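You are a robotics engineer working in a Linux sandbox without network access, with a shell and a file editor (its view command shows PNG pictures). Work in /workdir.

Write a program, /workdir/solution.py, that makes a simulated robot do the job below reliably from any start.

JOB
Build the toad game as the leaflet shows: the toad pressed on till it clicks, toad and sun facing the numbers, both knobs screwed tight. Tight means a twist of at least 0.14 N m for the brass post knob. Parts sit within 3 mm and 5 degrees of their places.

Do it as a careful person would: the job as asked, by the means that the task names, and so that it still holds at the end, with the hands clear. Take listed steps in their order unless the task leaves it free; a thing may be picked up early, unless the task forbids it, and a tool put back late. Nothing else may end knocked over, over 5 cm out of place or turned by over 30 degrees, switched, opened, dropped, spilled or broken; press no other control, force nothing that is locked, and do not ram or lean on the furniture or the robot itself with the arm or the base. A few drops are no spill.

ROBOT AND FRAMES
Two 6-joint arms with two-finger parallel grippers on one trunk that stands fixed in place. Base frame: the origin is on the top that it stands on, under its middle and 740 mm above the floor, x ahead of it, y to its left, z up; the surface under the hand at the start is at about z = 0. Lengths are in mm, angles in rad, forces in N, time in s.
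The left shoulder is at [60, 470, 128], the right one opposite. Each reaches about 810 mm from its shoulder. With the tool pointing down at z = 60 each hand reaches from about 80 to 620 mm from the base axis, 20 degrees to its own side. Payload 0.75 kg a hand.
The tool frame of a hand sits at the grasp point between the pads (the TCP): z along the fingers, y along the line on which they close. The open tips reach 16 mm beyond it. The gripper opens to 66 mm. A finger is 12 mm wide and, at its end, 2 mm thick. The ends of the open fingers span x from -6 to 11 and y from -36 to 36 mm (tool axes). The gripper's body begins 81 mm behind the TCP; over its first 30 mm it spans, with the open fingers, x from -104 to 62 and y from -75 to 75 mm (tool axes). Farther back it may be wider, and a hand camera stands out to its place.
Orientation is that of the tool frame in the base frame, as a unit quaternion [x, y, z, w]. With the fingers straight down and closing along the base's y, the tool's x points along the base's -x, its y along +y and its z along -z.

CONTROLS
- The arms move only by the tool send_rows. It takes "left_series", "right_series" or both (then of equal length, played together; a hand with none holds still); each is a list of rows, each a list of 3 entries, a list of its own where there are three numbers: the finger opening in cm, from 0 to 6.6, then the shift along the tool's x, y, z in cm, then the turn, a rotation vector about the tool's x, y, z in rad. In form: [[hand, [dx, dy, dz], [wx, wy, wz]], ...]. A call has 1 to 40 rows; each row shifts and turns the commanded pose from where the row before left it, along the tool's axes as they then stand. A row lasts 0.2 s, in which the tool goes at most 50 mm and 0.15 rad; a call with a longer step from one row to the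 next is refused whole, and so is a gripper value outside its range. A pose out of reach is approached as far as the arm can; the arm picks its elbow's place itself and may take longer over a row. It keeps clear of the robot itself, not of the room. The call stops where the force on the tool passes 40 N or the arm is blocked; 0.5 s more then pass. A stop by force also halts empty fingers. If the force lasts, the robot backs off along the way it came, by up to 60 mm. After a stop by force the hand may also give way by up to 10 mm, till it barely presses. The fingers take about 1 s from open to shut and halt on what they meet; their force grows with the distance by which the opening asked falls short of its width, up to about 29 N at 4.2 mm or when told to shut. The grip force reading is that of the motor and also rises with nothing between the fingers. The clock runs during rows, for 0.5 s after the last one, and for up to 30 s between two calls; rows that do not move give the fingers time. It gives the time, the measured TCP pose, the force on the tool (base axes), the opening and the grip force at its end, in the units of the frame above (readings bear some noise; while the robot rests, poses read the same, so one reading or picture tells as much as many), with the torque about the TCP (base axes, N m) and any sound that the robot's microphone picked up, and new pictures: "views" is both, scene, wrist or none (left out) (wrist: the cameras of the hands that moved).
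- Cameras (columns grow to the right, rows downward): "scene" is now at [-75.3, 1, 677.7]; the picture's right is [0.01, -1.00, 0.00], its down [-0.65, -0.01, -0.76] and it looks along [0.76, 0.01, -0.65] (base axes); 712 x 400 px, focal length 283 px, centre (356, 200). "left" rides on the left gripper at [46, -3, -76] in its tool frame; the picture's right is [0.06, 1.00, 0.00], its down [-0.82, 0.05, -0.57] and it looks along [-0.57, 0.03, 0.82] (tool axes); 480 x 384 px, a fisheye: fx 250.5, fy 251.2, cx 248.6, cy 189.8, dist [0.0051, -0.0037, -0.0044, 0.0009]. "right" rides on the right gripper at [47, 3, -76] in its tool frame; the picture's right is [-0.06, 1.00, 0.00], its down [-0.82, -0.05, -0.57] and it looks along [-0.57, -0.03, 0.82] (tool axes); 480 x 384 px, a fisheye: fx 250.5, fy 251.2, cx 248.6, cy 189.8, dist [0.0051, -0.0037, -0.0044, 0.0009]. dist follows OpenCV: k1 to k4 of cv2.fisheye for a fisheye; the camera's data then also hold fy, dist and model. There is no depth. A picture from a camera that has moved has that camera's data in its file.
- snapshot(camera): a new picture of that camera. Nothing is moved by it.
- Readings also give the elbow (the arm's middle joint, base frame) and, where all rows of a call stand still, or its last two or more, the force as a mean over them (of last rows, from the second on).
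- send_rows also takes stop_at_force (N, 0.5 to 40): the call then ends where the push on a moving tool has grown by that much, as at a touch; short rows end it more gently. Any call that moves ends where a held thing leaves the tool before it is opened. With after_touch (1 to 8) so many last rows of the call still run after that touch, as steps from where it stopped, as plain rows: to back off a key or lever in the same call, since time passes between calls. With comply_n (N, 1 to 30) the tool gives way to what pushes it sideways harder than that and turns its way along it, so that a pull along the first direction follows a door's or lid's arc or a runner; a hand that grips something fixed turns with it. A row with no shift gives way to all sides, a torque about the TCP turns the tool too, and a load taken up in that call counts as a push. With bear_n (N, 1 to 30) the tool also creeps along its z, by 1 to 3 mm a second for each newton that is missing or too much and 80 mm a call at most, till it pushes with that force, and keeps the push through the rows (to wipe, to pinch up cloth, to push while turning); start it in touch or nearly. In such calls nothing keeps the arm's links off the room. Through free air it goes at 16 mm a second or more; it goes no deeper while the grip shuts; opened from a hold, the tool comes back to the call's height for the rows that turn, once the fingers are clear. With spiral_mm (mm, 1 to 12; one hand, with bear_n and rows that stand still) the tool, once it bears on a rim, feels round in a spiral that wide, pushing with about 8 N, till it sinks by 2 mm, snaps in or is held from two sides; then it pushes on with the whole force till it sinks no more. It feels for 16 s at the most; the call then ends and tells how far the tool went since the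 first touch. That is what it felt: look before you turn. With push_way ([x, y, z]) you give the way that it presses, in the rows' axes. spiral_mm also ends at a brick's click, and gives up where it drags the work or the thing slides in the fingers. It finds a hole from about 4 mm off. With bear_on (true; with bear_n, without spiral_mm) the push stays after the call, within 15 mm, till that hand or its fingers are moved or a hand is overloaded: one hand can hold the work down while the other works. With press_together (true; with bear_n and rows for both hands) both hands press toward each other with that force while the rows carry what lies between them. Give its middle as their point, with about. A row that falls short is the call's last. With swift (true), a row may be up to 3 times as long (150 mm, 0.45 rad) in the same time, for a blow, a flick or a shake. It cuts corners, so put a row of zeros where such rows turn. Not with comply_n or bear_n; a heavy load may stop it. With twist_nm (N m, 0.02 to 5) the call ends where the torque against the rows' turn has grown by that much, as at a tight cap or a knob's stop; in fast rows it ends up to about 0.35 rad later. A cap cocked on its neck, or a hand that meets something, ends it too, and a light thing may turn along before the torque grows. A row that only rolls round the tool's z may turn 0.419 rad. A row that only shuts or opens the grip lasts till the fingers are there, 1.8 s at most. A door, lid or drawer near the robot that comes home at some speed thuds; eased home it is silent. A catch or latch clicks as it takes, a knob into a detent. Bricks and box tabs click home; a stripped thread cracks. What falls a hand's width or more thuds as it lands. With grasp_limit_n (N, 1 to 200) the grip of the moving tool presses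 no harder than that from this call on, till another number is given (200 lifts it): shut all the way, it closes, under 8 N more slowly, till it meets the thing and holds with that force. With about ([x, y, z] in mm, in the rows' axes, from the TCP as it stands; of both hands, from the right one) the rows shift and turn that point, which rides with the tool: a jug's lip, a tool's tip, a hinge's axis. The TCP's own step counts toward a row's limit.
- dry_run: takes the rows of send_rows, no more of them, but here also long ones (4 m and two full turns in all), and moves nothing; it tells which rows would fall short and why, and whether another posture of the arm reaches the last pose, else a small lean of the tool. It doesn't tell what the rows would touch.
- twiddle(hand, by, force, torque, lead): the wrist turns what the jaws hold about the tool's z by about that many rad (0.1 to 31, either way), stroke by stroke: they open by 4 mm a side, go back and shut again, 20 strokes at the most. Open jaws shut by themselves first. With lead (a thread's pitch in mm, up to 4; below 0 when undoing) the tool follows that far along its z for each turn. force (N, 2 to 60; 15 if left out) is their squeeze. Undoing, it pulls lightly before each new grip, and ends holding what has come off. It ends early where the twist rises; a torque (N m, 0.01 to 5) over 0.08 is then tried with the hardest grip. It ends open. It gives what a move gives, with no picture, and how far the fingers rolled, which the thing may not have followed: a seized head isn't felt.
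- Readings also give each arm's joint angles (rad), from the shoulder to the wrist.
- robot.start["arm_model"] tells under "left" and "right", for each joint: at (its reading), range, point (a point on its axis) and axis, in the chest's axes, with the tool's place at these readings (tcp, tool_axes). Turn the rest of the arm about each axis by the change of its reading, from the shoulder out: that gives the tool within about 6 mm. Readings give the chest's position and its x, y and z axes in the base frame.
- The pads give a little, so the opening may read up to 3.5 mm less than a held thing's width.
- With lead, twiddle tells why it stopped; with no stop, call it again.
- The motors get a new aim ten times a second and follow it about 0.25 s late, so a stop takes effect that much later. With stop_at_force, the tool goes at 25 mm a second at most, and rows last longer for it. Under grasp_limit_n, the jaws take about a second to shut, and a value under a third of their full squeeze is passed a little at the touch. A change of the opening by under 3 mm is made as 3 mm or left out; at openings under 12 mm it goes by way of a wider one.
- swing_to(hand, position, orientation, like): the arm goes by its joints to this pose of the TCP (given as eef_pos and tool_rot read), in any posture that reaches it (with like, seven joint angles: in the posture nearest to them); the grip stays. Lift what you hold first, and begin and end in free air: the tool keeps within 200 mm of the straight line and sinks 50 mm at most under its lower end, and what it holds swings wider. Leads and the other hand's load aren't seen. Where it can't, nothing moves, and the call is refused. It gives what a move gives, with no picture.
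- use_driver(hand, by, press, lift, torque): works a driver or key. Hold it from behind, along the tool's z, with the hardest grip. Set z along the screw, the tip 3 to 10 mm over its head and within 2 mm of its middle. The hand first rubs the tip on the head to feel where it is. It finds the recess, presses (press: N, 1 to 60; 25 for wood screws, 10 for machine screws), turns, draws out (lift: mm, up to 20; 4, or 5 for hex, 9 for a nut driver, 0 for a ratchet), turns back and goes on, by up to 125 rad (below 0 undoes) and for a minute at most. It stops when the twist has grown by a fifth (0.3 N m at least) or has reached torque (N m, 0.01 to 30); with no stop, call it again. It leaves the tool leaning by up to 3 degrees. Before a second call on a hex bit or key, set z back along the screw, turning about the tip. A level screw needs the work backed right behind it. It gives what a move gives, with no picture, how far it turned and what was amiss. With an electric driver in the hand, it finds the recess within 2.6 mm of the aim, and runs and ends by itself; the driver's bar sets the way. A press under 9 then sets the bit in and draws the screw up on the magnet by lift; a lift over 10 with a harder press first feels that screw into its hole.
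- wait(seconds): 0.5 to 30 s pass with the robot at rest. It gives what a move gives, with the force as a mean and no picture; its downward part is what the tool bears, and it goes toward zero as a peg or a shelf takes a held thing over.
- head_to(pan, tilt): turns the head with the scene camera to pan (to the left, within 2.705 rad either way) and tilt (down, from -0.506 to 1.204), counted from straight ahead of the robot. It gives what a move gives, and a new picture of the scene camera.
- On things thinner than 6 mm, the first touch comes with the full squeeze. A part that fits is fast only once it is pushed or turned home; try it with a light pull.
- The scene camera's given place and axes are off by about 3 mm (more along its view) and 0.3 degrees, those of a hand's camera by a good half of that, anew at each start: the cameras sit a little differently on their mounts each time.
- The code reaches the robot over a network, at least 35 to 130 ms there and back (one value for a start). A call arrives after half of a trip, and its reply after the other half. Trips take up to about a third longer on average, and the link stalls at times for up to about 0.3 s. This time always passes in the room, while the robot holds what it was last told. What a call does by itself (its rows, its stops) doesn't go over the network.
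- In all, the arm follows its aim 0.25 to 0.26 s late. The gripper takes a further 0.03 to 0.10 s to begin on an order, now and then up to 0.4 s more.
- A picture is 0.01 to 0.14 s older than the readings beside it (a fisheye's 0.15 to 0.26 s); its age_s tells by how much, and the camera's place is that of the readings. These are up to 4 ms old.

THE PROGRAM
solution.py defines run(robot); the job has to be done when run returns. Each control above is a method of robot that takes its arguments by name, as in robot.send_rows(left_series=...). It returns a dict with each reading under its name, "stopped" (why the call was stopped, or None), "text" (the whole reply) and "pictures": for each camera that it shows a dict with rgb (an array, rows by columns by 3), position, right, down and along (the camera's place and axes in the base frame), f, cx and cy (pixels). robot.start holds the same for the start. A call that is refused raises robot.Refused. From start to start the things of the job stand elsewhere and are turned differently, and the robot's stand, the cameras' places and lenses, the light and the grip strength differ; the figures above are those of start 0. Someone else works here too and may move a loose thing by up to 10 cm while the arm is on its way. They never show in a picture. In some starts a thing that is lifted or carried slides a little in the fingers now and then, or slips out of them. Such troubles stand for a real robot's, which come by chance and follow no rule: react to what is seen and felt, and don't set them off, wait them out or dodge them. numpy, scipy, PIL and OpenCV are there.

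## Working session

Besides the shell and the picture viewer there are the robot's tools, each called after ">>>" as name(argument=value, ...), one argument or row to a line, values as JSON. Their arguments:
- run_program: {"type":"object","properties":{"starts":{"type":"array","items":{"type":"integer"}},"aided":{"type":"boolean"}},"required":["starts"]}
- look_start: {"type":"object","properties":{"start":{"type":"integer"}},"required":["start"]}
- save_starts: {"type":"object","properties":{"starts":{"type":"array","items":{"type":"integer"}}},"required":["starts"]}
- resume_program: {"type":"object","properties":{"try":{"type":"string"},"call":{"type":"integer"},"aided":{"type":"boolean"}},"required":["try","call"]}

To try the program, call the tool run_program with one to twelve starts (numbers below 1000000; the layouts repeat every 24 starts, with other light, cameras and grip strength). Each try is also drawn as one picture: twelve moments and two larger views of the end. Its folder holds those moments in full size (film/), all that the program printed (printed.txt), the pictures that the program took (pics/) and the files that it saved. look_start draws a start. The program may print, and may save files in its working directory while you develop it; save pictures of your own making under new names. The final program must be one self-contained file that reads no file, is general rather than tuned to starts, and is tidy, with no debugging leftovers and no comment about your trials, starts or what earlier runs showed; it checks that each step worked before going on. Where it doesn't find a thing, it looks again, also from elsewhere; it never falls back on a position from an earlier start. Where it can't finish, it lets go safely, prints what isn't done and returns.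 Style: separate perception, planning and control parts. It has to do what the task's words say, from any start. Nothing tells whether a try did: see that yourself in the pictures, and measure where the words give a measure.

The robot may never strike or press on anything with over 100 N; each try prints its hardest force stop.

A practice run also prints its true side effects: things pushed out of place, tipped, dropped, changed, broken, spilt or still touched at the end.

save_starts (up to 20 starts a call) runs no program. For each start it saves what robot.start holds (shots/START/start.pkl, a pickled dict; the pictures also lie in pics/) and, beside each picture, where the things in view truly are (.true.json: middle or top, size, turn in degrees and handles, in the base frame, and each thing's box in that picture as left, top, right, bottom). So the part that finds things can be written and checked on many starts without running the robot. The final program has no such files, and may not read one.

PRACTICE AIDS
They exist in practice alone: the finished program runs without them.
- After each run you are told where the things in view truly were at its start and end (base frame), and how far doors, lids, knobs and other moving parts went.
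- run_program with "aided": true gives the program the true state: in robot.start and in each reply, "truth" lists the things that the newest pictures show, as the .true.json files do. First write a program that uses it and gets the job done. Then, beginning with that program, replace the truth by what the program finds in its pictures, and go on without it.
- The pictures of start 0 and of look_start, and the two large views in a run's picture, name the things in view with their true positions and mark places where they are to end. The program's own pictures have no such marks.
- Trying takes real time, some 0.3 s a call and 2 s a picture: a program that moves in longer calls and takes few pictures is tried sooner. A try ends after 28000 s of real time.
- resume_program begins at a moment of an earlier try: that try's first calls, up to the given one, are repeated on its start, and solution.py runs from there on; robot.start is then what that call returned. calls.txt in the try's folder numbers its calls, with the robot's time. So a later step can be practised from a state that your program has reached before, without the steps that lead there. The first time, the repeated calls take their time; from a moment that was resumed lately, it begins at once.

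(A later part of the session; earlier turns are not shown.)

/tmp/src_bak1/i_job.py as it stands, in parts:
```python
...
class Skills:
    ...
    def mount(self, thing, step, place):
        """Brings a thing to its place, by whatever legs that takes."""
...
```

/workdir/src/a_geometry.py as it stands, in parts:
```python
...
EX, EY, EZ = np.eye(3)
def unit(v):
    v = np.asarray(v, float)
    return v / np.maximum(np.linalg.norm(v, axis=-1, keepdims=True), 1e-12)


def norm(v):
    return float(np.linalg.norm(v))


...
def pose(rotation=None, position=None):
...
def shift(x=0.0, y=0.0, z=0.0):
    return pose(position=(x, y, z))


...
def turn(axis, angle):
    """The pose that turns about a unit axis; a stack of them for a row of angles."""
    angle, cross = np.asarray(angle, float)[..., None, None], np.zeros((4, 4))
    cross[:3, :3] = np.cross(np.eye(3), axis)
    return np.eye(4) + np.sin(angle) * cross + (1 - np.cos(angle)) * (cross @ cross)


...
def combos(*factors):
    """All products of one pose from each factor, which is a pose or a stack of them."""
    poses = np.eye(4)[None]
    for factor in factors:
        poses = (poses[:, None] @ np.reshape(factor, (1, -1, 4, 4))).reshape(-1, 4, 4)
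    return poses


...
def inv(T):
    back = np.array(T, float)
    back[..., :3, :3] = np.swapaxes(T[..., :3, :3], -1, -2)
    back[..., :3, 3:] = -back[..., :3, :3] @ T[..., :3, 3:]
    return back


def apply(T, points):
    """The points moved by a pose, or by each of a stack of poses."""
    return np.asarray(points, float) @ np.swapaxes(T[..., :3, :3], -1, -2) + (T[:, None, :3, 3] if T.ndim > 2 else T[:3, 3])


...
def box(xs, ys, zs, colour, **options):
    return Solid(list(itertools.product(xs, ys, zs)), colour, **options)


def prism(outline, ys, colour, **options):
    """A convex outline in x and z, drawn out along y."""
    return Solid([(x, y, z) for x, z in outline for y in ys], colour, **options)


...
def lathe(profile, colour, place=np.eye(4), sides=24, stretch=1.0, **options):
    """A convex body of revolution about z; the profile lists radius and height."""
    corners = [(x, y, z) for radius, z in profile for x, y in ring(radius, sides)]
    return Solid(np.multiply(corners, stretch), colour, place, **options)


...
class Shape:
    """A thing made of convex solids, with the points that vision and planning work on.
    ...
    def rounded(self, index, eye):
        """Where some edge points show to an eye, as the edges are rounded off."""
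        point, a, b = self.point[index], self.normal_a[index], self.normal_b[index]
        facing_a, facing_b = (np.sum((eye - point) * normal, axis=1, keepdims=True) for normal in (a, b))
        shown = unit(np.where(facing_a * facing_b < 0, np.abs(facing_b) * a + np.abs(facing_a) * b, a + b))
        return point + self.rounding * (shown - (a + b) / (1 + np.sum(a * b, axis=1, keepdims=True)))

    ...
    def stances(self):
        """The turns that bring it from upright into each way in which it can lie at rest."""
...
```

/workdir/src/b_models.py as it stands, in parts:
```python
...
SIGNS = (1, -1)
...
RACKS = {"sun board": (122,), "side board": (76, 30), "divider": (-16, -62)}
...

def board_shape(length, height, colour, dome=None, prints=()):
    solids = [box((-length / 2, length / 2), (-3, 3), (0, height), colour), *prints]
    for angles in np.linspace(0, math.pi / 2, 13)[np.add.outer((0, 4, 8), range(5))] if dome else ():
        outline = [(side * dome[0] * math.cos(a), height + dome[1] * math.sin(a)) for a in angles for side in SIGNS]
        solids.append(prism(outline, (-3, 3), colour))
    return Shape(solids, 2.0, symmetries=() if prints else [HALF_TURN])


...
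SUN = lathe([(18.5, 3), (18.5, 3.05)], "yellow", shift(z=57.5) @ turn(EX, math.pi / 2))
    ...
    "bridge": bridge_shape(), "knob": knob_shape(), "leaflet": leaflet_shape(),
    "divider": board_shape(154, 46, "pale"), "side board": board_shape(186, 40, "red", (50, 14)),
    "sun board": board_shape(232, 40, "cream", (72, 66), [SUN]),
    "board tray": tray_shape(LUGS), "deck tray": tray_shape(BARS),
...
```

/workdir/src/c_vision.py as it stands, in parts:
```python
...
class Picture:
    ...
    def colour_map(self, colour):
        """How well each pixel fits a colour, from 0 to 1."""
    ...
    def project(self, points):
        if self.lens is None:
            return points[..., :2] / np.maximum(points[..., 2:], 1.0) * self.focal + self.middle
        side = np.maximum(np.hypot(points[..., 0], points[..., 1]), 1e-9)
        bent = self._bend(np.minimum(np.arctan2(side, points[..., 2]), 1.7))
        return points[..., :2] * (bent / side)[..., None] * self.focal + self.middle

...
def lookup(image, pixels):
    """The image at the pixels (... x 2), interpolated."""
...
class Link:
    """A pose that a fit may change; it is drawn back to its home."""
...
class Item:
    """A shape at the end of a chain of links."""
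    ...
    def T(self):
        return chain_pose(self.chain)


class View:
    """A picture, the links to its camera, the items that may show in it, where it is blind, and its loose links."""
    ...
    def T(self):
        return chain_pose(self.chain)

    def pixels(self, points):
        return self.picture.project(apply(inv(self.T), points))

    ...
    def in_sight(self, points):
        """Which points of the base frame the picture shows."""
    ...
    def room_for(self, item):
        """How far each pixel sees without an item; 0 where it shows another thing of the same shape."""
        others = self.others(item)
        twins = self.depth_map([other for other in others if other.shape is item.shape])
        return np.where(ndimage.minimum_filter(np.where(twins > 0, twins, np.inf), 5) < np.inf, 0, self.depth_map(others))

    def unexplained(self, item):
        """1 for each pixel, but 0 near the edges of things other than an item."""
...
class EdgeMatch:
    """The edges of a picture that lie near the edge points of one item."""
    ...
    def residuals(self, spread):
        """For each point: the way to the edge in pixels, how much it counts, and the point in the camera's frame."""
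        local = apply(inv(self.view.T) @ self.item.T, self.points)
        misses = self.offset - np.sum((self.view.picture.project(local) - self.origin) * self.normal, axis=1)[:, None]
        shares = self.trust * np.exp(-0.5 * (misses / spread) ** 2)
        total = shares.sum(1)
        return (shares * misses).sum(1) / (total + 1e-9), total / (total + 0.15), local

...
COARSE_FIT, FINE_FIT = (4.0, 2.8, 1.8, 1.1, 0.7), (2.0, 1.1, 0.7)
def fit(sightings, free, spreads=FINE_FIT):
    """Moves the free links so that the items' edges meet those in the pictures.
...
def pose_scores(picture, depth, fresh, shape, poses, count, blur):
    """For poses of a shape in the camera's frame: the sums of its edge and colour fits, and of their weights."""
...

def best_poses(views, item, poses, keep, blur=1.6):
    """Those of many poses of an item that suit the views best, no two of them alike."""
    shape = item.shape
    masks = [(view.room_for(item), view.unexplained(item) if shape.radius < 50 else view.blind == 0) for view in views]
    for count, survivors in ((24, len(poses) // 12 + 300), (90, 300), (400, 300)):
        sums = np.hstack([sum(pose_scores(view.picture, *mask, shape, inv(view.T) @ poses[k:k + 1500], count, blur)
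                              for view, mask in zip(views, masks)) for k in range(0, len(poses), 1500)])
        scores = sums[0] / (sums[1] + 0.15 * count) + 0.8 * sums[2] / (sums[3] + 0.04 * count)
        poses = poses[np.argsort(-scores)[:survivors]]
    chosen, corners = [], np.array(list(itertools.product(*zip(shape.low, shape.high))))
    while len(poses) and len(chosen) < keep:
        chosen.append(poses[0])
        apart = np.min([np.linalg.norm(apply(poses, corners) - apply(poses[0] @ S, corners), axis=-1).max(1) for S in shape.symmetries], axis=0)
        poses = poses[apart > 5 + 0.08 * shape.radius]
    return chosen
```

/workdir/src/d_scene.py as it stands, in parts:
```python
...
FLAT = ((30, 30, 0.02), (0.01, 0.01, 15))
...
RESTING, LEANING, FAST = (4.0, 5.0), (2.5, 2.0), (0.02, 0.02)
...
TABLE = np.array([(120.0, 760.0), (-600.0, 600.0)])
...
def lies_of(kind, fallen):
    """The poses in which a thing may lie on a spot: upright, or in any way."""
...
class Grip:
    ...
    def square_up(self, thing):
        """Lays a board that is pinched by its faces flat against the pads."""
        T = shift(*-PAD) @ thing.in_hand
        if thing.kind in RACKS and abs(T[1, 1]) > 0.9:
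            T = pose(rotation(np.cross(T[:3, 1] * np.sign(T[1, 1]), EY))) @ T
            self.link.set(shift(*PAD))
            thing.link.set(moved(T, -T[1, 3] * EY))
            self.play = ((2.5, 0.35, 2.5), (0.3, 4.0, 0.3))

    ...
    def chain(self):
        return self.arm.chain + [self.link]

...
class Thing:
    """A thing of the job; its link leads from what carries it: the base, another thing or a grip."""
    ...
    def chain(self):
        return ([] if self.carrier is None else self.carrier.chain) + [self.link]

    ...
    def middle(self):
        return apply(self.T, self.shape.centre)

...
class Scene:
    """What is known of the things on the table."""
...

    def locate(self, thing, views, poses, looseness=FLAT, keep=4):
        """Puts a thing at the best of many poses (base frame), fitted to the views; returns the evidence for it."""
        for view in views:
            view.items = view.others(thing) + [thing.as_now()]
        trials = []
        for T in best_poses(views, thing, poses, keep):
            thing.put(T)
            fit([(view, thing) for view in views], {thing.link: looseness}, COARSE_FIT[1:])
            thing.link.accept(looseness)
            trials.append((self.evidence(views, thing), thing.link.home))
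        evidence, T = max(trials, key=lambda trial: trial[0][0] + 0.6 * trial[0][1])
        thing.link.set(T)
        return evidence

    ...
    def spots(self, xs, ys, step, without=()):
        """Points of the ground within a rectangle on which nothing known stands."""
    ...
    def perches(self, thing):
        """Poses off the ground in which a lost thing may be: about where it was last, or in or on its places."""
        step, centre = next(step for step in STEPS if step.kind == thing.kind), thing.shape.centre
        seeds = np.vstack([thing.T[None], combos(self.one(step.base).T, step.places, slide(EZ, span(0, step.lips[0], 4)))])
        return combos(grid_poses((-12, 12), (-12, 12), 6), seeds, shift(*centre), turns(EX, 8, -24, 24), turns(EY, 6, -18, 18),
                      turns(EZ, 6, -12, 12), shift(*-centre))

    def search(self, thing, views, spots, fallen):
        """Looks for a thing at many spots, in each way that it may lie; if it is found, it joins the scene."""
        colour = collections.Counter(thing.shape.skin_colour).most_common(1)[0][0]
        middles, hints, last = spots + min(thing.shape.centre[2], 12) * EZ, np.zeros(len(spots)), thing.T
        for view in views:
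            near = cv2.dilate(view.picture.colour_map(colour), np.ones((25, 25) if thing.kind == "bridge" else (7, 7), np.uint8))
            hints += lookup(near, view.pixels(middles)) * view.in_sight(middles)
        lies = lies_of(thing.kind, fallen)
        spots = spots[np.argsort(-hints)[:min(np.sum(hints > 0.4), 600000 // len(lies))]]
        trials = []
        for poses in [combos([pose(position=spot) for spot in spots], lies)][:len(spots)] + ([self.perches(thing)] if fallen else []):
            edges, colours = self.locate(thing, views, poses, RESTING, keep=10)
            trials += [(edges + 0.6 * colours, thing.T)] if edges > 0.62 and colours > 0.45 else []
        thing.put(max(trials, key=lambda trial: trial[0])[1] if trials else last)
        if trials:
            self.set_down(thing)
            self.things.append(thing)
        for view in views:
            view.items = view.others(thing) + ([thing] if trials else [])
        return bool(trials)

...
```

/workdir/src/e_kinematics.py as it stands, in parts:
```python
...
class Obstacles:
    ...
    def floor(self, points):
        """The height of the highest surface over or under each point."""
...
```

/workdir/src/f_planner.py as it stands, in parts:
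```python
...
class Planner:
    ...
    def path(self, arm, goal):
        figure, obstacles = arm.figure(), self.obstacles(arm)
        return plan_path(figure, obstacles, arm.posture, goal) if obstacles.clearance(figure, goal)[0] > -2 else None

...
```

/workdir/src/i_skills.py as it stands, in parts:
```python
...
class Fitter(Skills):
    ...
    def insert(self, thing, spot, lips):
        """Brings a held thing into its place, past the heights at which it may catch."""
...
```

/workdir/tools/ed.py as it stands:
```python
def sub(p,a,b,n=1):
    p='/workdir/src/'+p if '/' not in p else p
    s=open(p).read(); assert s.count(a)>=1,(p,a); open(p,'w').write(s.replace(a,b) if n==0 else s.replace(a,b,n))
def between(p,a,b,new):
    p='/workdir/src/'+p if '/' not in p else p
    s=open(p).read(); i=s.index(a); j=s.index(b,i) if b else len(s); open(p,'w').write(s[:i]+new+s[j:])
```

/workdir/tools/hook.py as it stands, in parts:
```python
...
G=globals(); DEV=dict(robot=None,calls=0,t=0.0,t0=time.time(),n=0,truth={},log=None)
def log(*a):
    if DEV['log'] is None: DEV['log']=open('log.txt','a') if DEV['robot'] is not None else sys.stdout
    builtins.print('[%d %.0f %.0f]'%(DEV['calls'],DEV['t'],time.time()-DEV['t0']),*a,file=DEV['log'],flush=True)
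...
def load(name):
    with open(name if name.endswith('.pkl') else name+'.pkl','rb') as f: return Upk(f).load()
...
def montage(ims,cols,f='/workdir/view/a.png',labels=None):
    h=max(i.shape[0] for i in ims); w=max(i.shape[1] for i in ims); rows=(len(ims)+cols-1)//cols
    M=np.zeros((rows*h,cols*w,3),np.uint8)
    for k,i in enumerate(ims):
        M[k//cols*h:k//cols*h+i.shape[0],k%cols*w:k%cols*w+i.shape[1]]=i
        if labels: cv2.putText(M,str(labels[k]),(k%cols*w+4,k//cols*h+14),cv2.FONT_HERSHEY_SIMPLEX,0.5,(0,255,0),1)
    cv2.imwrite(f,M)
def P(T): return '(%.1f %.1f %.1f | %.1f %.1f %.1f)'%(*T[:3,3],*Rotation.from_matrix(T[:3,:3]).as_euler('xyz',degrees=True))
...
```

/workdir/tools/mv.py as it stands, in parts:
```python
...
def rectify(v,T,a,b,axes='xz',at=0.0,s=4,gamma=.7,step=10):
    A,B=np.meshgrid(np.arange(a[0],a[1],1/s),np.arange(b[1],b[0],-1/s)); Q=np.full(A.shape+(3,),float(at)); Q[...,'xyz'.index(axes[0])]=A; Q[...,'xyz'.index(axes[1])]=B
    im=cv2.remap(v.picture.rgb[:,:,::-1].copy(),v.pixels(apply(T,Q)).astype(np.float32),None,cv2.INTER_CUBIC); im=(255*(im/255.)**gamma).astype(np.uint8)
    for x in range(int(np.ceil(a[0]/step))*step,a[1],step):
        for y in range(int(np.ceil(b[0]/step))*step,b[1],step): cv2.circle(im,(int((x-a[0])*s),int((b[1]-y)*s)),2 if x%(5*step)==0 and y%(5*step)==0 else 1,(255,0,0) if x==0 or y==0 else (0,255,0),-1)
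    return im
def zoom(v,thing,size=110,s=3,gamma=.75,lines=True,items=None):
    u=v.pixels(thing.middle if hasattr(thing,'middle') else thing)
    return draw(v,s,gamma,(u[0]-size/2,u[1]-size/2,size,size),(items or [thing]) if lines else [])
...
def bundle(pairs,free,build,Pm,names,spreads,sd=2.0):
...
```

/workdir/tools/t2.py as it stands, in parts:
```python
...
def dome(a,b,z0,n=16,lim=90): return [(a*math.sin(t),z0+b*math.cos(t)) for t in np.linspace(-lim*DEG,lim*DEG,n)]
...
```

```bash
cd /workdir; cat > /tmp/t9.py <<'E'
exec(open('/workdir/tools/mv.py').read())
import re
def sets(run):
    ns=sorted(int(f.split('/v')[-1][:-4]) for f in glob.glob(f'runs/{run}/v*.pkl'))
    for l in open(f'runs/{run}/log.txt'):
        m=re.match(r'\[(\d+) .*observed 3',l)
        if m: n=int(m[1]); yield run,[k for k in ns if k<=n][-3:]
def prep(run,ns):
    vs=[load('runs/%s/v%d'%(run,n) if n>99 else 'runs/%s/v%03d'%(run,n)) for n in ns]
    things=[i for i in vs[-1].items if isinstance(i,Thing)]
    b=[t for t in things if t.held][0]
    return vs,things,b
def joint(vs,things,b):
    B=Item(b.shape,[Link(b.T)]); fixed=[Item(t.shape,[Link(t.T)]) for t in things if t.kind=='cabinet' or t.kind=='deck' and t.link.pinned]
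    W=[View(v.picture,[Link(v.T)],[i for i in v.items if not(isinstance(i,Thing) and (i.held or i.kind=='cabinet' or i.kind=='deck' and i.link.pinned))]+fixed+[B],v.blind) for v in vs]
    free={w.chain[0]:(3,1) for w in W}; free[B.chain[0]]=(3,3)
    for f in fixed[1:]: free[f.chain[0]]=((1,1,0.2),0.2)
    m=fit([(w,i) for w in W for i in fixed+[B]],free,COARSE_FIT[1:])
    tool=W[0].T@inv(b.carrier.arm.mount.T)
    def sharp(ms): return sum(x.residuals(0.4)[1]@x.extent for x in ms)/sum(x.extent.sum() for x in ms)
    return inv(tool)@B.T,sharp([x for x in m if x.item is B]),[sharp([x for x in m if x.item is f]) for f in fixed]
if __name__=='__main__':
  for run in ('039_start100','037_start115','037_start97'):
    for _,ns in sets(run):
        vs,things,b=prep(run,ns)
        if b.kind not in RACKS or ns[0]>780 and run[2]=='9': continue
        out=[]
        for r in (0,0.7,1.2,1.7,2.2):
            b.shape.rounding=r; T,s,_=joint(vs,things,b); out.append('%.2f/%4.1f'%(s,math.degrees(math.asin(T[2,1]*np.sign(T[1,1])))))
        b.shape.rounding=0
        print(run,ns,b.kind.ljust(10),' '.join(out),flush=True)
E
python3 /tmp/t9.py
```

```text
039_start100 [108, 112, 115] divider    0.65/-0.4 0.63/-0.7 0.62/-1.4 0.61/-2.1 0.59/-2.8
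039_start100 [165, 168, 171] divider    0.69/-0.5 0.62/-0.2 0.58/-0.1 0.53/-0.0 0.44/ 1.4
039_start100 [590, 594, 597] sun board  0.58/-0.3 0.59/-0.3 0.58/-0.3 0.56/-0.2 0.53/-0.2
039_start100 [646, 649, 652] side board 0.63/-3.7 0.61/-3.0 0.57/-1.4 0.52/-0.0 0.55/ 0.1
037_start115 [88, 93, 105] divider    0.75/-30.8 0.74/-30.4 0.72/-30.1 0.69/-29.8 0.63/-29.5
037_start115 [151, 154, 180] divider    0.80/29.5 0.79/29.5 0.80/29.5 0.79/29.6 0.79/29.6
037_start115 [604, 607, 624] sun board  0.64/-0.2 0.67/-0.0 0.68/ 0.1 0.68/ 0.3 0.68/ 0.4
037_start115 [741, 744, 761] side board 0.73/-18.4 0.74/-17.8 0.74/-17.3 0.74/-16.8 0.72/-16.3
037_start115 [800, 803, 835] side board 0.74/28.8 0.75/29.4 0.75/29.9 0.75/30.5 0.73/31.0
037_start97 [94, 97, 102] divider    0.72/ 2.8 0.72/ 2.7 0.73/ 2.6 0.73/ 2.5 0.73/ 2.5
037_start97 [157, 160, 185] divider    0.77/-44.3 0.73/-44.1 0.73/-43.9 0.73/-43.9 0.75/-43.8
037_start97 [672, 677, 680] sun board  nan/-27.0 nan/-27.0 nan/-27.0 nan/-27.0 nan/-27.0
037_start97 [716, 721, 724] side board 0.44/-68.6 0.44/-68.8 0.43/-68.9 0.42/-69.1 0.40/-69.1
037_start97 [774, 780, 783] side board 0.22/-17.1 0.21/-17.6 0.22/-17.5 0.21/-17.7 0.22/-17.3/tmp/t9.py:20: RuntimeWarning: invalid value encountered in scalar divide
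  def sharp(ms): return sum(x.residuals(0.4)[1]@x.extent for x in ms)/sum(x.extent.sum() for x in ms)
```

```bash
cd /workdir; cat > /tmp/t10.py <<'E'
exec(open('/tmp/t9.py').read().split("if __name__")[0])
def collect(run,kind,lo=0,hi=9999,step=1):
    pairs=[];free={}
    for f in sorted(glob.glob(f'runs/{run}/v*.pkl'),key=lambda f:int(f.split('/v')[-1][:-4]))[::step]:
        n=int(f.split('/v')[-1][:-4])
        if not lo<=n<=hi: continue
        v=load(f)
        if v.picture.lens is None: continue
        for t in v.items:
            if isinstance(t,Thing) and t.kind==kind and t.link.pinned and norm(t.middle-v.T[:3,3])<260:
                yield n,v,t
for run in ('037_start115','037_start97','038_start97'):
    print(run,[n for n,v,t in collect(run,'side board',700)])
E
python3 /tmp/t10.py
```

```text
037_start115 [793, 835, 840, 852, 854, 860, 860, 861, 866, 869, 891, 893, 893, 896, 898, 898, 906, 906, 916, 916, 927, 927, 937, 937, 946, 946, 956, 956, 966, 966, 975, 975, 989, 989, 1036, 1039, 1039, 1041, 1049, 1060, 1071, 1082, 1092, 1102, 1112, 1121, 1136]
037_start97 [773, 774, 858, 860, 866, 866, 867, 897, 900, 900, 902, 910, 910, 919, 923, 926, 933, 954, 965, 967, 973, 975, 980, 982, 989, 992, 994, 1002]
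038_start97 [814, 817, 822, 827, 829, 835, 835, 836, 854, 857, 860, 860, 865, 865, 867, 870, 870, 872, 875, 875, 877, 885, 896, 906, 915, 924, 933, 943, 953, 953, 968, 988, 991, 998, 1001, 1005, 1008, 1013, 1015, 1020, 1022, 1025, 1027, 1035, 1035, 1046, 1046, 1057, 1057, 1067, 1067, 1076, 1076, 1085, 1085, 1095, 1095, 1105, 1105, 1119, 1119]
```

```bash
cd /workdir; cat > /tmp/t11.py <<'E'
exec(open('/tmp/t10.py').read().split("for run in ('037")[0])
def build(P):
    return board_shape(P['L'],P['h'],'red',(P['dw'],P['top']-P['h']))
pairs=[];free={};ims=[]
for run,ns in (('037_start115',(835,840,852,854,866,869,891,896)),('037_start97',(858,860,866,897,900,902)),('038_start97',(817,822,827,829,854,857,860,865,870))):
    for n,v,t in collect(run,'side board',700):
        if n not in ns: continue
        cab=[i for i in v.items if isinstance(i,Thing) and i.kind=='cabinet'][0]
        w=View(v.picture,[Link(v.T)],v.items,v.blind); free[w.chain[0]]=(2,0.6); free[t.link]=((0.6,0.3,0.1),(0.3,0.05,0.2))
        pairs+=[(w,t,1)]+[(w,i,0) for i in v.items if isinstance(i,Thing) and i.kind in('cabinet','deck')]
Pm=dict(L=186.0,h=40.0,dw=50.0,top=54.0)
bundle(pairs,free,build,Pm,list(Pm),(1.8,1.1,0.7,0.7))
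W,B=None,None
vs,things,b=prep('041_start100',(646,649,652))
v=vs[2]; T=b.T
montage([rectify(v,T,(-100,100),(-8,62),'xz',at,s=8) for at in (3,-3)],1)
E
python3 /tmp/t11.py
```

```text
support 0.70 L=185.46(0.87) h=38.82(0.18) dw=49.93(0.31) top=53.26(0.23)
```

View /workdir/view/a.png

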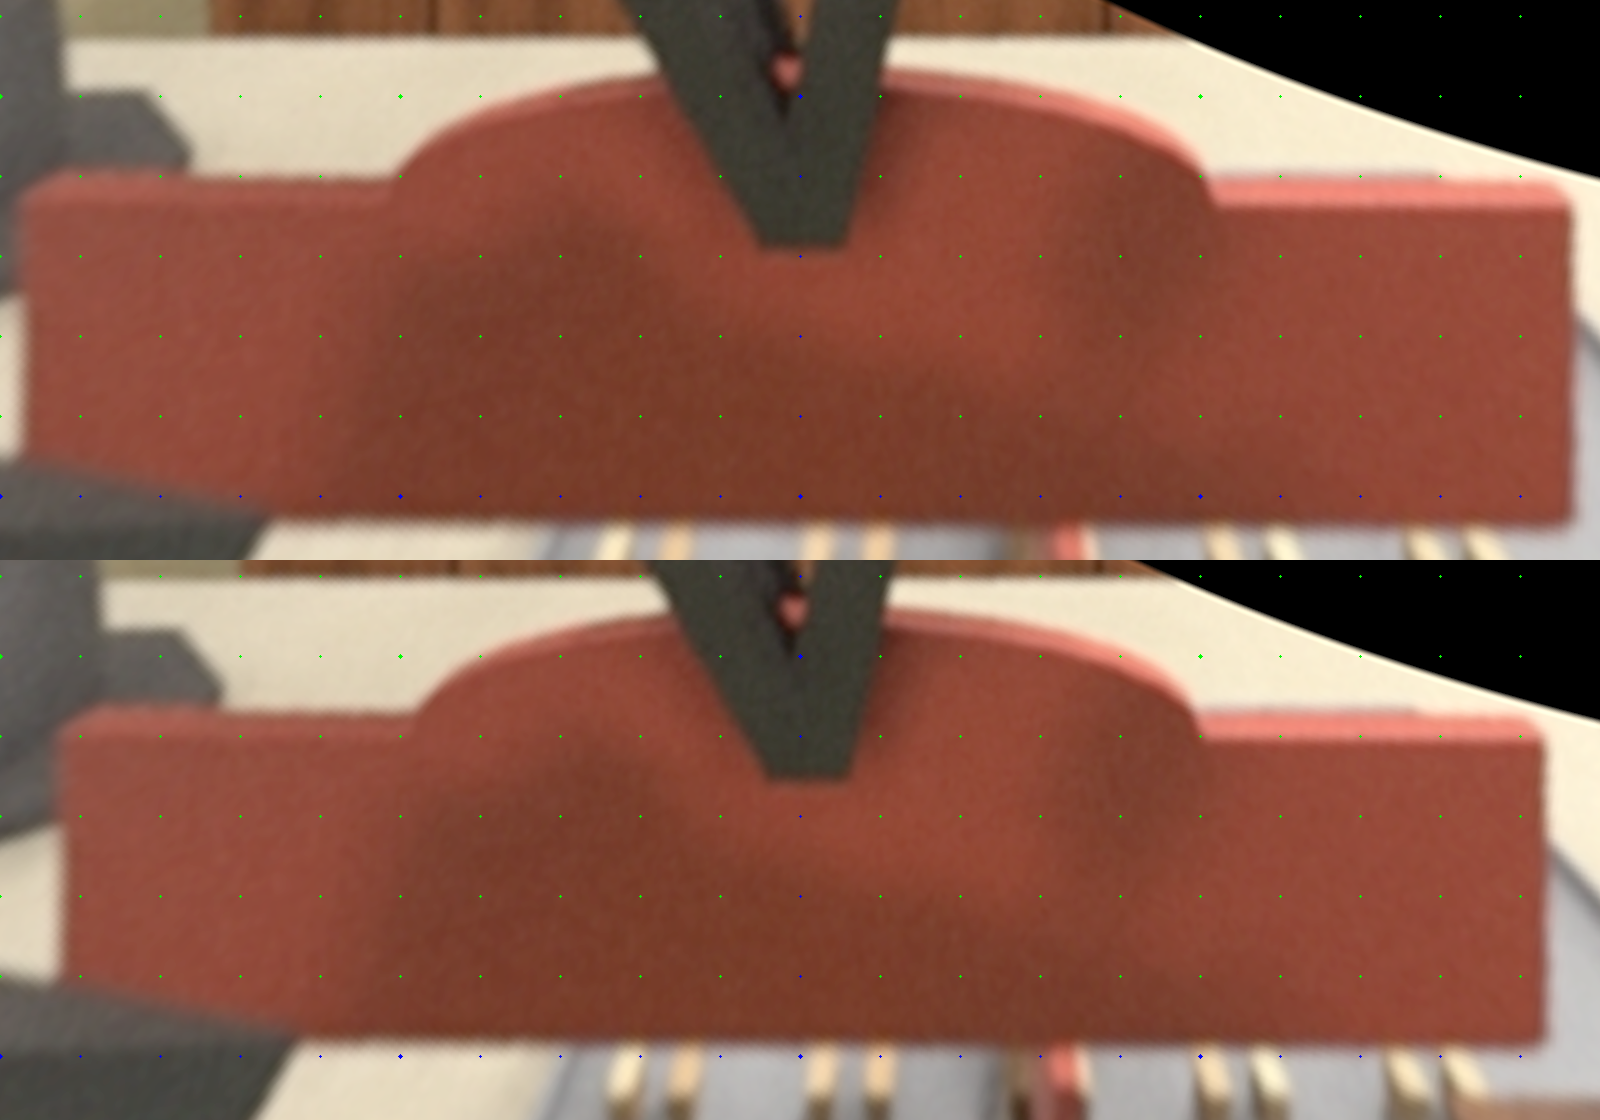

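```bash
cd /workdir; ls runs/037_start115/v*.pkl | sed 's/.*\/v//;s/.pkl//' | sort -n | tr '\n' ' ' | cut -c1-900; cat > /tmp/t12.py <<'E'
exec(open('/tmp/t9.py').read().split("if __name__")[0])
S_=[prep('041_start100',(646,649,652))]+[prep(*s) for s in sets('039_start100') if s[1][0]>640]
for h,top,r in ((40,54,0),(39,54,0),(38,54,0),(39,53,0),(38,52,0),(38.5,53.5,0),(39,54,0.7),(39,53.5,0.5),(40,54,1.2)):
    sh=board_shape(186,h,'red',(50,top-h)); sh.rounding=r; out=[]
    for vs,things,b in S_:
        b.shape=sh; T,s,_=joint(vs,things,b); out.append('%.2f/%4.1f'%(s,math.degrees(math.asin(T[2,1]*np.sign(T[1,1])))))
    print(h,top,r,' '.join(out),flush=True)
E
python3 /tmp/t12.py
```

```text
003 007 010 014 018 021 025 029 033 036 040 044 048 049 055 056 064 070 071 079 085 088 093 105 108 112 124 133 136 138 144 145 151 154 180 194 213 220 227 230 232 238 239 245 248 257 270 289 292 294 300 301 307 310 317 332 335 340 343 355 358 383 390 393 395 401 402 406 419 422 433 446 449 451 457 458 463 466 476 480 483 488 496 499 501 507 508 513 516 521 535 538 562 566 576 579 581 587 590 592 598 599 604 607 624 629 631 636 643 648 656 661 663 669 671 676 683 688 690 696 698 703 710 715 722 724 727 729 735 736 741 744 761 766 768 773 782 785 787 793 794 800 803 835 840 842 849 852 854 860 861 866 869 891 893 896 898 906 916 927 937 946 956 966 975 989 1009 1012 1036 1039 1041 1049 1060 1071 1082 1092 1102 1112 1121 1136 
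40 54 0 0.58/ 3.0 0.63/-3.7 0.59/-4.1 0.61/-3.7 0.60/-4.0
39 54 0 0.53/ 1.9 0.66/-3.1 0.59/-3.0 0.64/-3.0 0.60/-3.3
38 54 0 0.53/ 0.6 0.54/ 0.3 0.61/-1.2 0.59/-1.0 0.58/-1.6
39 53 0 0.62/ 1.5 0.57/-1.3 0.64/-2.8 0.66/-2.4 0.64/-2.8
38 52 0 0.65/ 0.8 0.60/ 0.2 0.65/-0.5 0.65/-0.5 0.65/-1.4
38.5 53.5 0 0.57/ 1.3 0.55/-1.2 0.61/-2.4 0.65/-2.3 0.62/-2.6
39 54 0.7 0.58/ 1.5 0.49/-0.1 0.60/-2.0 0.64/-2.1 0.62/-2.4
39 53.5 0.5 0.62/ 1.4 0.53/-0.3 0.64/-2.4 0.61/-1.0 0.65/-2.5
40 54 1.2 0.61/ 1.8 0.57/-1.4 0.63/-2.6 0.65/-2.3 0.64/-2.7
```

```bash
cd /workdir; cat > /tmp/t13.py <<'E'
exec(open('/tmp/t10.py').read().split("for run in ('037")[0])
def mk(L,z0,h,col,dome,prints=()):
    solids=[box((-L/2,L/2),(-3,3),(z0,h),col),*prints]
    for angles in np.linspace(0, math.pi / 2, 13)[np.add.outer((0, 4, 8), range(5))] if dome else ():
        solids.append(prism([(side*dome[0]*math.cos(a),h+dome[1]*math.sin(a)) for a in angles for side in SIGNS],(-3,3),col))
    return Shape(solids,2.0)
def held(run,kind,lo,hi,step=1):
    for f in sorted(glob.glob(f'runs/{run}/v*.pkl'),key=lambda f:int(f.split('/v')[-1][:-4]))[::step]:
        n=int(f.split('/v')[-1][:-4])
        if lo<=n<=hi: yield n,load(f)
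for kind,build,Pm,srcs in (
  ('sun board',lambda P:mk(P['L'],P['z0'],P['h'],'cream',(P['dw'],P['top']-P['h']),[lathe([(18.5,3),(18.5,3.05)],'yellow',shift(z=P['sz'])@turn(EX,math.pi/2))]),dict(L=232.,z0=0.,h=40.,dw=72.,top=106.,sz=57.5),(('039_start100',560,660),('037_start115',600,770),('037_start97',670,730))),
  ('divider',lambda P:mk(P['L'],P['z0'],P['h'],'pale',None),dict(L=154.,z0=0.,h=46.),(('039_start100',95,200),('037_start115',80,245))),
  ('side board',lambda P:mk(P['L'],P['z0'],P['h'],'red',(P['dw'],P['top']-P['h'])),dict(L=186.,z0=1.,h=39.,dw=50.,top=53.),(('039_start100',630,690),('037_start115',737,870),('037_start97',716,866)))):
    pairs=[];free={}
    for run,lo,hi in srcs:
        for n,v in held(run,kind,lo,hi):
            if v.picture.lens is None: continue
            ts=[t for t in v.items if isinstance(t,Thing) and t.kind==kind and norm(t.middle-v.T[:3,3])<270 and (t.link.pinned or getattr(t.carrier,'kind','')=='board tray' or t.held)]
            if not ts: continue
            w=View(v.picture,[Link(v.T)],v.items,v.blind); free[w.chain[0]]=(2,0.6)
            for t in ts:
                if t.held:
                    if t.carrier.arm.mount in v.chain: continue
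                    t.carrier.square_up(t); free[t.link]=((3,1,3),(0.4,3,0.4))
                else: free[t.link]=((1,0.5,0.1),(0.4 if t.link.pinned else 2,0.05,0.4))
                pairs.append((w,t,1))
            pairs+=[(w,i,0) for i in v.items if isinstance(i,Thing) and i.kind in('cabinet','board tray') and norm(i.middle-v.T[:3,3])<350]
    print(kind,sum(p[2] for p in pairs)); bundle(pairs,free,build,Pm,list(Pm),(1.8,1.1,0.7,0.7))
E
python3 /tmp/t13.py
```

```text
sun board 29
support 0.75 L=232.07(0.38) z0=0.69(0.24) h=39.55(0.20) dw=72.08(0.13) top=105.62(0.17) sz=57.30(0.20)
divider 41
support 0.78 L=153.48(0.31) z0=0.64(0.19) h=46.13(0.15)
side board 36
support 0.76 L=184.71(0.32) z0=1.62(0.24) h=39.20(0.22) dw=49.94(0.12) top=53.21(0.22)
```

```bash
cd /workdir; cat > /tmp/t14.py <<'E'
import sys
K=float(sys.argv[1])
src=open('/tmp/t13.py').read()
head,tail=src.split("def mk(L")
exec(head)
def _tone(rgb): return cv2.GaussianBlur((rgb.astype(np.float32)/255)**K,(0,0),0.6)
def seek(self, reach):
        view = self.view; pic=view.picture
        if not hasattr(pic,'light'): pic.light=_tone(pic.rgb)
        to_camera = inv(view.T) @ self.item.T
        self.origin = view.picture.project(apply(to_camera, self.points))
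        tangent = unit(view.picture.project(apply(to_camera, self.points + self.item.shape.direction[self.index])) - self.origin)
        self.normal = np.c_[-tangent[:, 1], tangent[:, 0]]
        offsets = np.arange(-reach - 1.5, reach + 1.6, 0.5)
        line = self.origin[:, None] + offsets[:, None] * self.normal[:, None]
        profile = sum(lookup(pic.light, line + k * tangent[:, None]) for k in (-1.5, 0, 1.5)) / 3
        slope = np.sqrt(np.mean((profile[:, 2:] - profile[:, :-2]) ** 2, axis=2))
        tone=np.sqrt(np.maximum(profile,0)**(1/K)+0.02); contrast=np.sqrt(np.mean((tone[:, 3:-1] - tone[:, 1:-3]) ** 2, axis=2))
        before, here, after = slope[:, :-2], slope[:, 1:-1], slope[:, 2:]
        strength = np.where((here > before) & (here >= after), contrast, 0)
        place = offsets[2:-2] + 0.25 * (before - after) / np.minimum(before - 2 * here + after, -1e-9)
        best = np.argsort(-strength, axis=1)[:, :self.CANDIDATES]
        strength = np.take_along_axis(strength, best, 1)
        self.offset = np.where(strength > 0, np.take_along_axis(place, best, 1), 0)
        self.trust = strength ** 2 / (strength ** 2 + 0.012 ** 2) * np.sqrt(np.minimum(strength / 0.05, 1))
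EdgeMatch.seek=seek
exec("def mk(L"+tail)
E
(python3 /tmp/t14.py 1 > /tmp/o1.txt 2>&1 &); python3 /tmp/t14.py 2.2; sleep 5; cat /tmp/o1.txt
```

```text
sun board 29
support 0.76 L=230.91(0.37) z0=0.89(0.24) h=39.18(0.20) dw=71.49(0.13) top=104.99(0.17) sz=57.33(0.20)
divider 41
support 0.76 L=154.02(0.32) z0=-0.21(0.19) h=45.26(0.15)
side board 36
support 0.76 L=185.11(0.32) z0=0.60(0.24) h=39.05(0.22) dw=50.10(0.13) top=52.86(0.22)
sun board 29
support 0.76 L=231.46(0.37) z0=0.79(0.24) h=39.45(0.20) dw=71.79(0.13) top=105.38(0.17) sz=57.34(0.20)
divider 41
support 0.78 L=153.70(0.31) z0=0.29(0.19) h=45.77(0.15)
side board 36
support 0.76 L=184.87(0.32) z0=1.31(0.24) h=39.20(0.22) dw=50.02(0.12) top=53.14(0.22)
```

```bash
cd /workdir; python3 - <<'E'
import sys; sys.path.insert(0,'/workdir/tools')
from ed import *
import shutil
shutil.copy('/tmp/src_bak5/a_geometry.py','src/a_geometry.py'); shutil.copy('/tmp/src_bak5/c_vision.py','src/c_vision.py')
f='b_models.py'
between(f,'def board_shape(','    for angles in','''def board_shape(length, heights, colour, dome=None, prints=()):
    """A board as it shows, which is a little less than its size, for its edges are rounded."""
    solids, height = [box((-length / 2, length / 2), (-3, 3), heights, colour), *prints], heights[1]
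''')
sub(f,'''"divider": board_shape(154, 46, "pale"), "side board": board_shape(186, 40, "red", (50, 14)),
    "sun board": board_shape(232, 40, "cream", (72, 66), [SUN]),''','''"divider": board_shape(153.6, (0.6, 46), "pale"), "side board": board_shape(185, (1.5, 39.2), "red", (50, 14)),
    "sun board": board_shape(232, (0.7, 39.6), "cream", (72, 66), [SUN]),''')
sub('d_scene.py','self.play = ((2.5, 0.35, 2.5), (0.3, 4.0, 0.3))','self.play = ((2.5, 0.8, 2.5), (0.3, 4.0, 0.3))')
E
cat > /tmp/t15.py <<'E'
exec(open('/workdir/tools/mv.py').read())
v=load('runs/039_start106/v676'); sc=Scene(); sc.things=[i for i in v.items if isinstance(i,Thing)]
print([(t.kind,P(t.T)) for t in sc.things if t.kind=='bridge'])
th=Thing('bridge',shift(408.9,153.3,66))
print([P(T) for T in th.shape.stances()])
lies=lies_of('bridge',True); print(len(lies))
sp=sc.spots((380,440),(110,175),5); print(len(sp),np.unique(sp[:,2].round()))
t=time.time(); print(sc.locate(th,[v],combos([pose(position=s) for s in sp],lies),RESTING,keep=10),P(th.T),time.time()-t)
montage([zoom(v,th,140,5)],1)
E
python3 /tmp/t15.py
```

```text
[('bridge', '(468.8 129.9 66.0 | 0.0 -0.1 -87.6)')]
['(0.0 0.0 0.0 | 0.0 0.0 0.0)', '(0.0 0.0 0.0 | -93.5 0.0 -0.0)', '(0.0 0.0 0.0 | -180.0 -4.7 180.0)']
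108
156 [66.]
(np.float64(0.8400695311906051), np.float64(0.9271127647745613)) (412.4 163.5 73.2 | -87.1 2.5 -172.7) 0.9194393157958984
```

```bash
cd /workdir; cat > /tmp/t15.py <<'E'
exec(open('/workdir/tools/mv.py').read())
for n in (676,680,683,686):
    v=load('runs/039_start106/v%d'%n); sc=Scene(); sc.things=[i for i in v.items if isinstance(i,Thing)]
    th=Thing('bridge',shift(408.9,153.3,66))
    near=np.clip(th.middle[:2,None]+(-130,130),TABLE[:,:1],TABLE[:,1:]); sp=sc.spots(*near,5)
    def bp(views,item,poses,keep,blur=1.6,f=G.setdefault('bp0',best_poses)):
        r=f(views,item,poses,keep,blur); print('  ',len(poses),[np.round(apply(T,item.shape.centre)).astype(int).tolist() for T in r]); return r
    G['best_poses']=bp
    t=time.time(); print(n,len(sp),sc.search(th,[v],sp,True),P(th.T),time.time()-t)
    u=v.pixels(np.array([[410,142,78.]])); print(v.in_sight(np.array([[410,142,78.]])),lookup(cv2.dilate(v.picture.colour_map('chrome'),np.ones((25,25),np.uint8)),u),(np.linalg.norm(sp-[410,142,66],axis=1)<8).sum())
E
python3 /tmp/t15.py
```

```text
   140400 [[414, 243, 23], [504, 248, 23], [514, 233, 23], [499, 248, 23], [504, 248, 23], [504, 233, 23], [449, 263, 23], [484, 283, 23], [504, 243, 23], [414, 243, 23]]
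   42875 [[415, 159, 84], [415, 147, 84], [409, 147, 84], [463, 124, 84], [415, 147, 84], [409, 165, 84], [409, 159, 84], [409, 141, 84], [415, 165, 84], [415, 147, 84]]
676 1967 False (408.9 153.3 66.0 | 0.0 0.0 0.0) 2.5041069984436035
[ True] [1.] 8
   139644 [[484, 278, 23], [489, 278, 23], [484, 273, 23], [484, 243, 23], [494, 243, 23], [479, 278, 23], [494, 263, 23], [484, 283, 23], [539, 233, 23], [514, 238, 23]]
   42875 [[415, 153, 84], [415, 159, 84], [415, 153, 84], [415, 153, 84], [421, 159, 84], [415, 153, 84], [415, 153, 84], [415, 153, 84], [415, 159, 84], [415, 147, 84]]
680 1948 False (408.9 153.3 66.0 | 0.0 0.0 0.0) 2.5368282794952393
[ True] [0.99] 8
   83052 [[449, 263, 23], [449, 268, 23], [464, 268, 12], [459, 258, 12], [399, 283, 23], [394, 278, 23], [394, 273, 23], [444, 263, 23], [444, 273, 23], [394, 283, 23]]
   42875 [[409, 159, 84], [409, 159, 84], [415, 159, 84], [409, 159, 84], [415, 153, 84], [415, 159, 84], [409, 159, 84], [409, 159, 84], [415, 159, 84], [415, 153, 84]]
683 1958 True (394.3 281.4 4.1 | 3.2 2.6 -94.7) 2.1807379722595215
[ True] [1.] 8
   116208 [[419, 148, 73], [414, 148, 73], [409, 148, 73], [289, 213, 18], [424, 148, 73], [294, 188, 18], [289, 213, 18], [389, 243, 18], [294, 123, 18], [389, 258, 23]]
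   42875 [[409, 153, 84], [409, 141, 84], [409, 153, 84], [409, 159, 84], [415, 153, 84], [415, 153, 84], [409, 141, 84], [415, 147, 84], [409, 141, 84], [415, 141, 84]]
686 1958 True (412.9 164.8 74.7 | -97.3 0.7 -173.6) 2.5648694038391113
[ True] [1.] 8
```

```bash
cd /workdir; python3 - <<'E'
import sys; sys.path.insert(0,'/workdir/tools')
from ed import *
f='c_vision.py'
between(f,'def best_poses(',None,'''def ranks_within(groups):
    """For each entry, how many earlier ones belong to the same group."""
    order, ranks = np.argsort(groups, kind="stable"), np.zeros(len(groups), int)
    ranks[order] = np.arange(len(groups)) - np.searchsorted(groups[order], groups[order])
    return ranks


def best_poses(views, item, poses, keep, blur=1.6, cell=1e4):
    """Those of many poses of an item that suit the views best: no two of them alike, and few from one cell of the table."""
    def spread(poses, each):
        cells = np.floor(apply(poses, [shape.centre])[:, 0, :2] / cell + 0.5) @ (1000, 1)
        return poses[np.argsort(ranks_within(cells) // each, kind="stable")]

    shape = item.shape
    masks = [(view.room_for(item), view.unexplained(item) if shape.radius < 50 else view.blind == 0) for view in views]
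    for count, survivors in ((24, len(poses) // 12 + 300), (90, 300), (400, 300)):
        sums = np.hstack([sum(pose_scores(view.picture, *mask, shape, inv(view.T) @ poses[k:k + 1500], count, blur)
                              for view, mask in zip(views, masks)) for k in range(0, len(poses), 1500)])
        scores = sums[0] / (sums[1] + 0.15 * count) + 0.8 * sums[2] / (sums[3] + 0.04 * count)
        poses = spread(poses[np.argsort(-scores)], survivors // 20)[:survivors]
    chosen, corners = [], np.array(list(itertools.product(*zip(shape.low, shape.high))))
    while len(poses) and len(chosen) < 6 * keep:
        chosen.append(poses[0])
        apart = np.min([np.linalg.norm(apply(poses, corners) - apply(poses[0] @ S, corners), axis=-1).max(1) for S in shape.symmetries], axis=0)
        poses = poses[apart > 5 + 0.08 * shape.radius]
    return spread(np.array(chosen), 2)[:keep]
''')
f='d_scene.py'
sub(f,'def locate(self, thing, views, poses, looseness=FLAT, keep=4):','def locate(self, thing, views, poses, looseness=FLAT, keep=4, **options):')
sub(f,'for T in best_poses(views, thing, poses, keep):','for T in best_poses(views, thing, poses, keep, **options):')
between(f,'        trials = []\n        for poses in [combos([pose(position=spot)','            trials += [(edges','''        searches = [(combos([pose(position=spot) for spot in spots], lies), dict(keep=20, cell=60))][:len(spots)]
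        trials = []
        for poses, options in searches + ([(self.perches(thing), dict(keep=8))] if fallen else []):
            edges, colours = self.locate(thing, views, poses, RESTING, **options)
''')
E
sed -i 's/def bp(views,item,poses,keep,blur=1.6,f=G.setdefault(.bp0.,best_poses)):/def bp(views,item,poses,keep,f=G.setdefault("bp0",best_poses),**k):/; s/r=f(views,item,poses,keep,blur)/r=f(views,item,poses,keep,**k)/' /tmp/t15.py; python3 /tmp/t15.py
```

```text
   140400 [[414, 143, 73], [514, 233, 23], [504, 233, 23], [444, 283, 23], [484, 283, 23], [414, 233, 18], [419, 143, 73], [484, 273, 23], [534, 228, 23], [504, 253, 23], [444, 273, 23], [289, 223, 18], [294, 218, 18], [389, 263, 23], [449, 258, 23], [294, 128, 18], [434, 208, 18], [444, 208, 18], [389, 263, 23], [539, 208, 18]]
   42875 [[415, 159, 84], [409, 147, 84], [415, 147, 84], [463, 124, 84], [415, 147, 84], [409, 165, 84], [409, 159, 84], [409, 141, 84]]
676 1967 True (412.5 163.5 73.2 | -87.0 2.5 -172.9) 3.3419172763824463
[ True] [1.] 8
   139644 [[484, 278, 23], [489, 278, 23], [494, 263, 23], [489, 263, 23], [519, 233, 23], [519, 238, 23], [359, 283, 18], [299, 198, 7], [364, 283, 18], [299, 208, 7], [464, 198, 18], [474, 198, 18], [449, 223, 18], [434, 198, 18], [389, 268, 23], [294, 213, 18], [449, 223, 7], [439, 198, 18], [394, 273, 23], [299, 218, 18]]
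   42875 [[415, 153, 84], [415, 159, 84], [415, 153, 84], [415, 153, 84], [421, 159, 84], [415, 153, 84], [415, 153, 84], [415, 153, 84]]
680 1948 False (408.9 153.3 66.0 | 0.0 0.0 0.0) 3.009727716445923
[ True] [0.99] 8
   83052 [[304, 78, 18], [449, 263, 23], [299, 73, 18], [464, 268, 12], [459, 258, 12], [399, 283, 23], [394, 278, 23], [299, 143, 18], [294, 128, 18], [434, 258, 23], [414, 148, 73], [534, 258, 23], [469, 273, 12], [369, 283, 7], [524, 268, 23], [354, 263, 18], [359, 253, 18], [374, 283, 7], [539, 273, 23], [469, 278, 12]]
   42875 [[409, 159, 84], [409, 159, 84], [415, 159, 84], [409, 159, 84], [409, 159, 84], [409, 159, 84], [415, 153, 84], [409, 165, 84]]
683 1958 True (413.7 165.6 72.4 | -94.4 2.3 -176.0) 2.7101426124572754
[ True] [1.] 8
   116208 [[419, 148, 73], [414, 148, 73], [289, 213, 18], [294, 188, 18], [289, 213, 18], [399, 273, 23], [539, 233, 23], [394, 253, 23], [539, 223, 18], [404, 273, 23], [399, 258, 23], [299, 43, 18], [364, 228, 18], [294, 123, 18], [389, 243, 18], [299, 53, 18], [309, 23, 18], [289, 203, 18], [384, 283, 18], [294, 123, 18]]
   42875 [[409, 153, 84], [409, 141, 84], [409, 153, 84], [409, 159, 84], [415, 153, 84], [415, 153, 84], [409, 141, 84], [415, 147, 84]]
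686 1958 True (295.5 39.6 -0.4 | -5.7 -0.4 -91.8) 3.4885857105255127
[ True] [1.] 8
```

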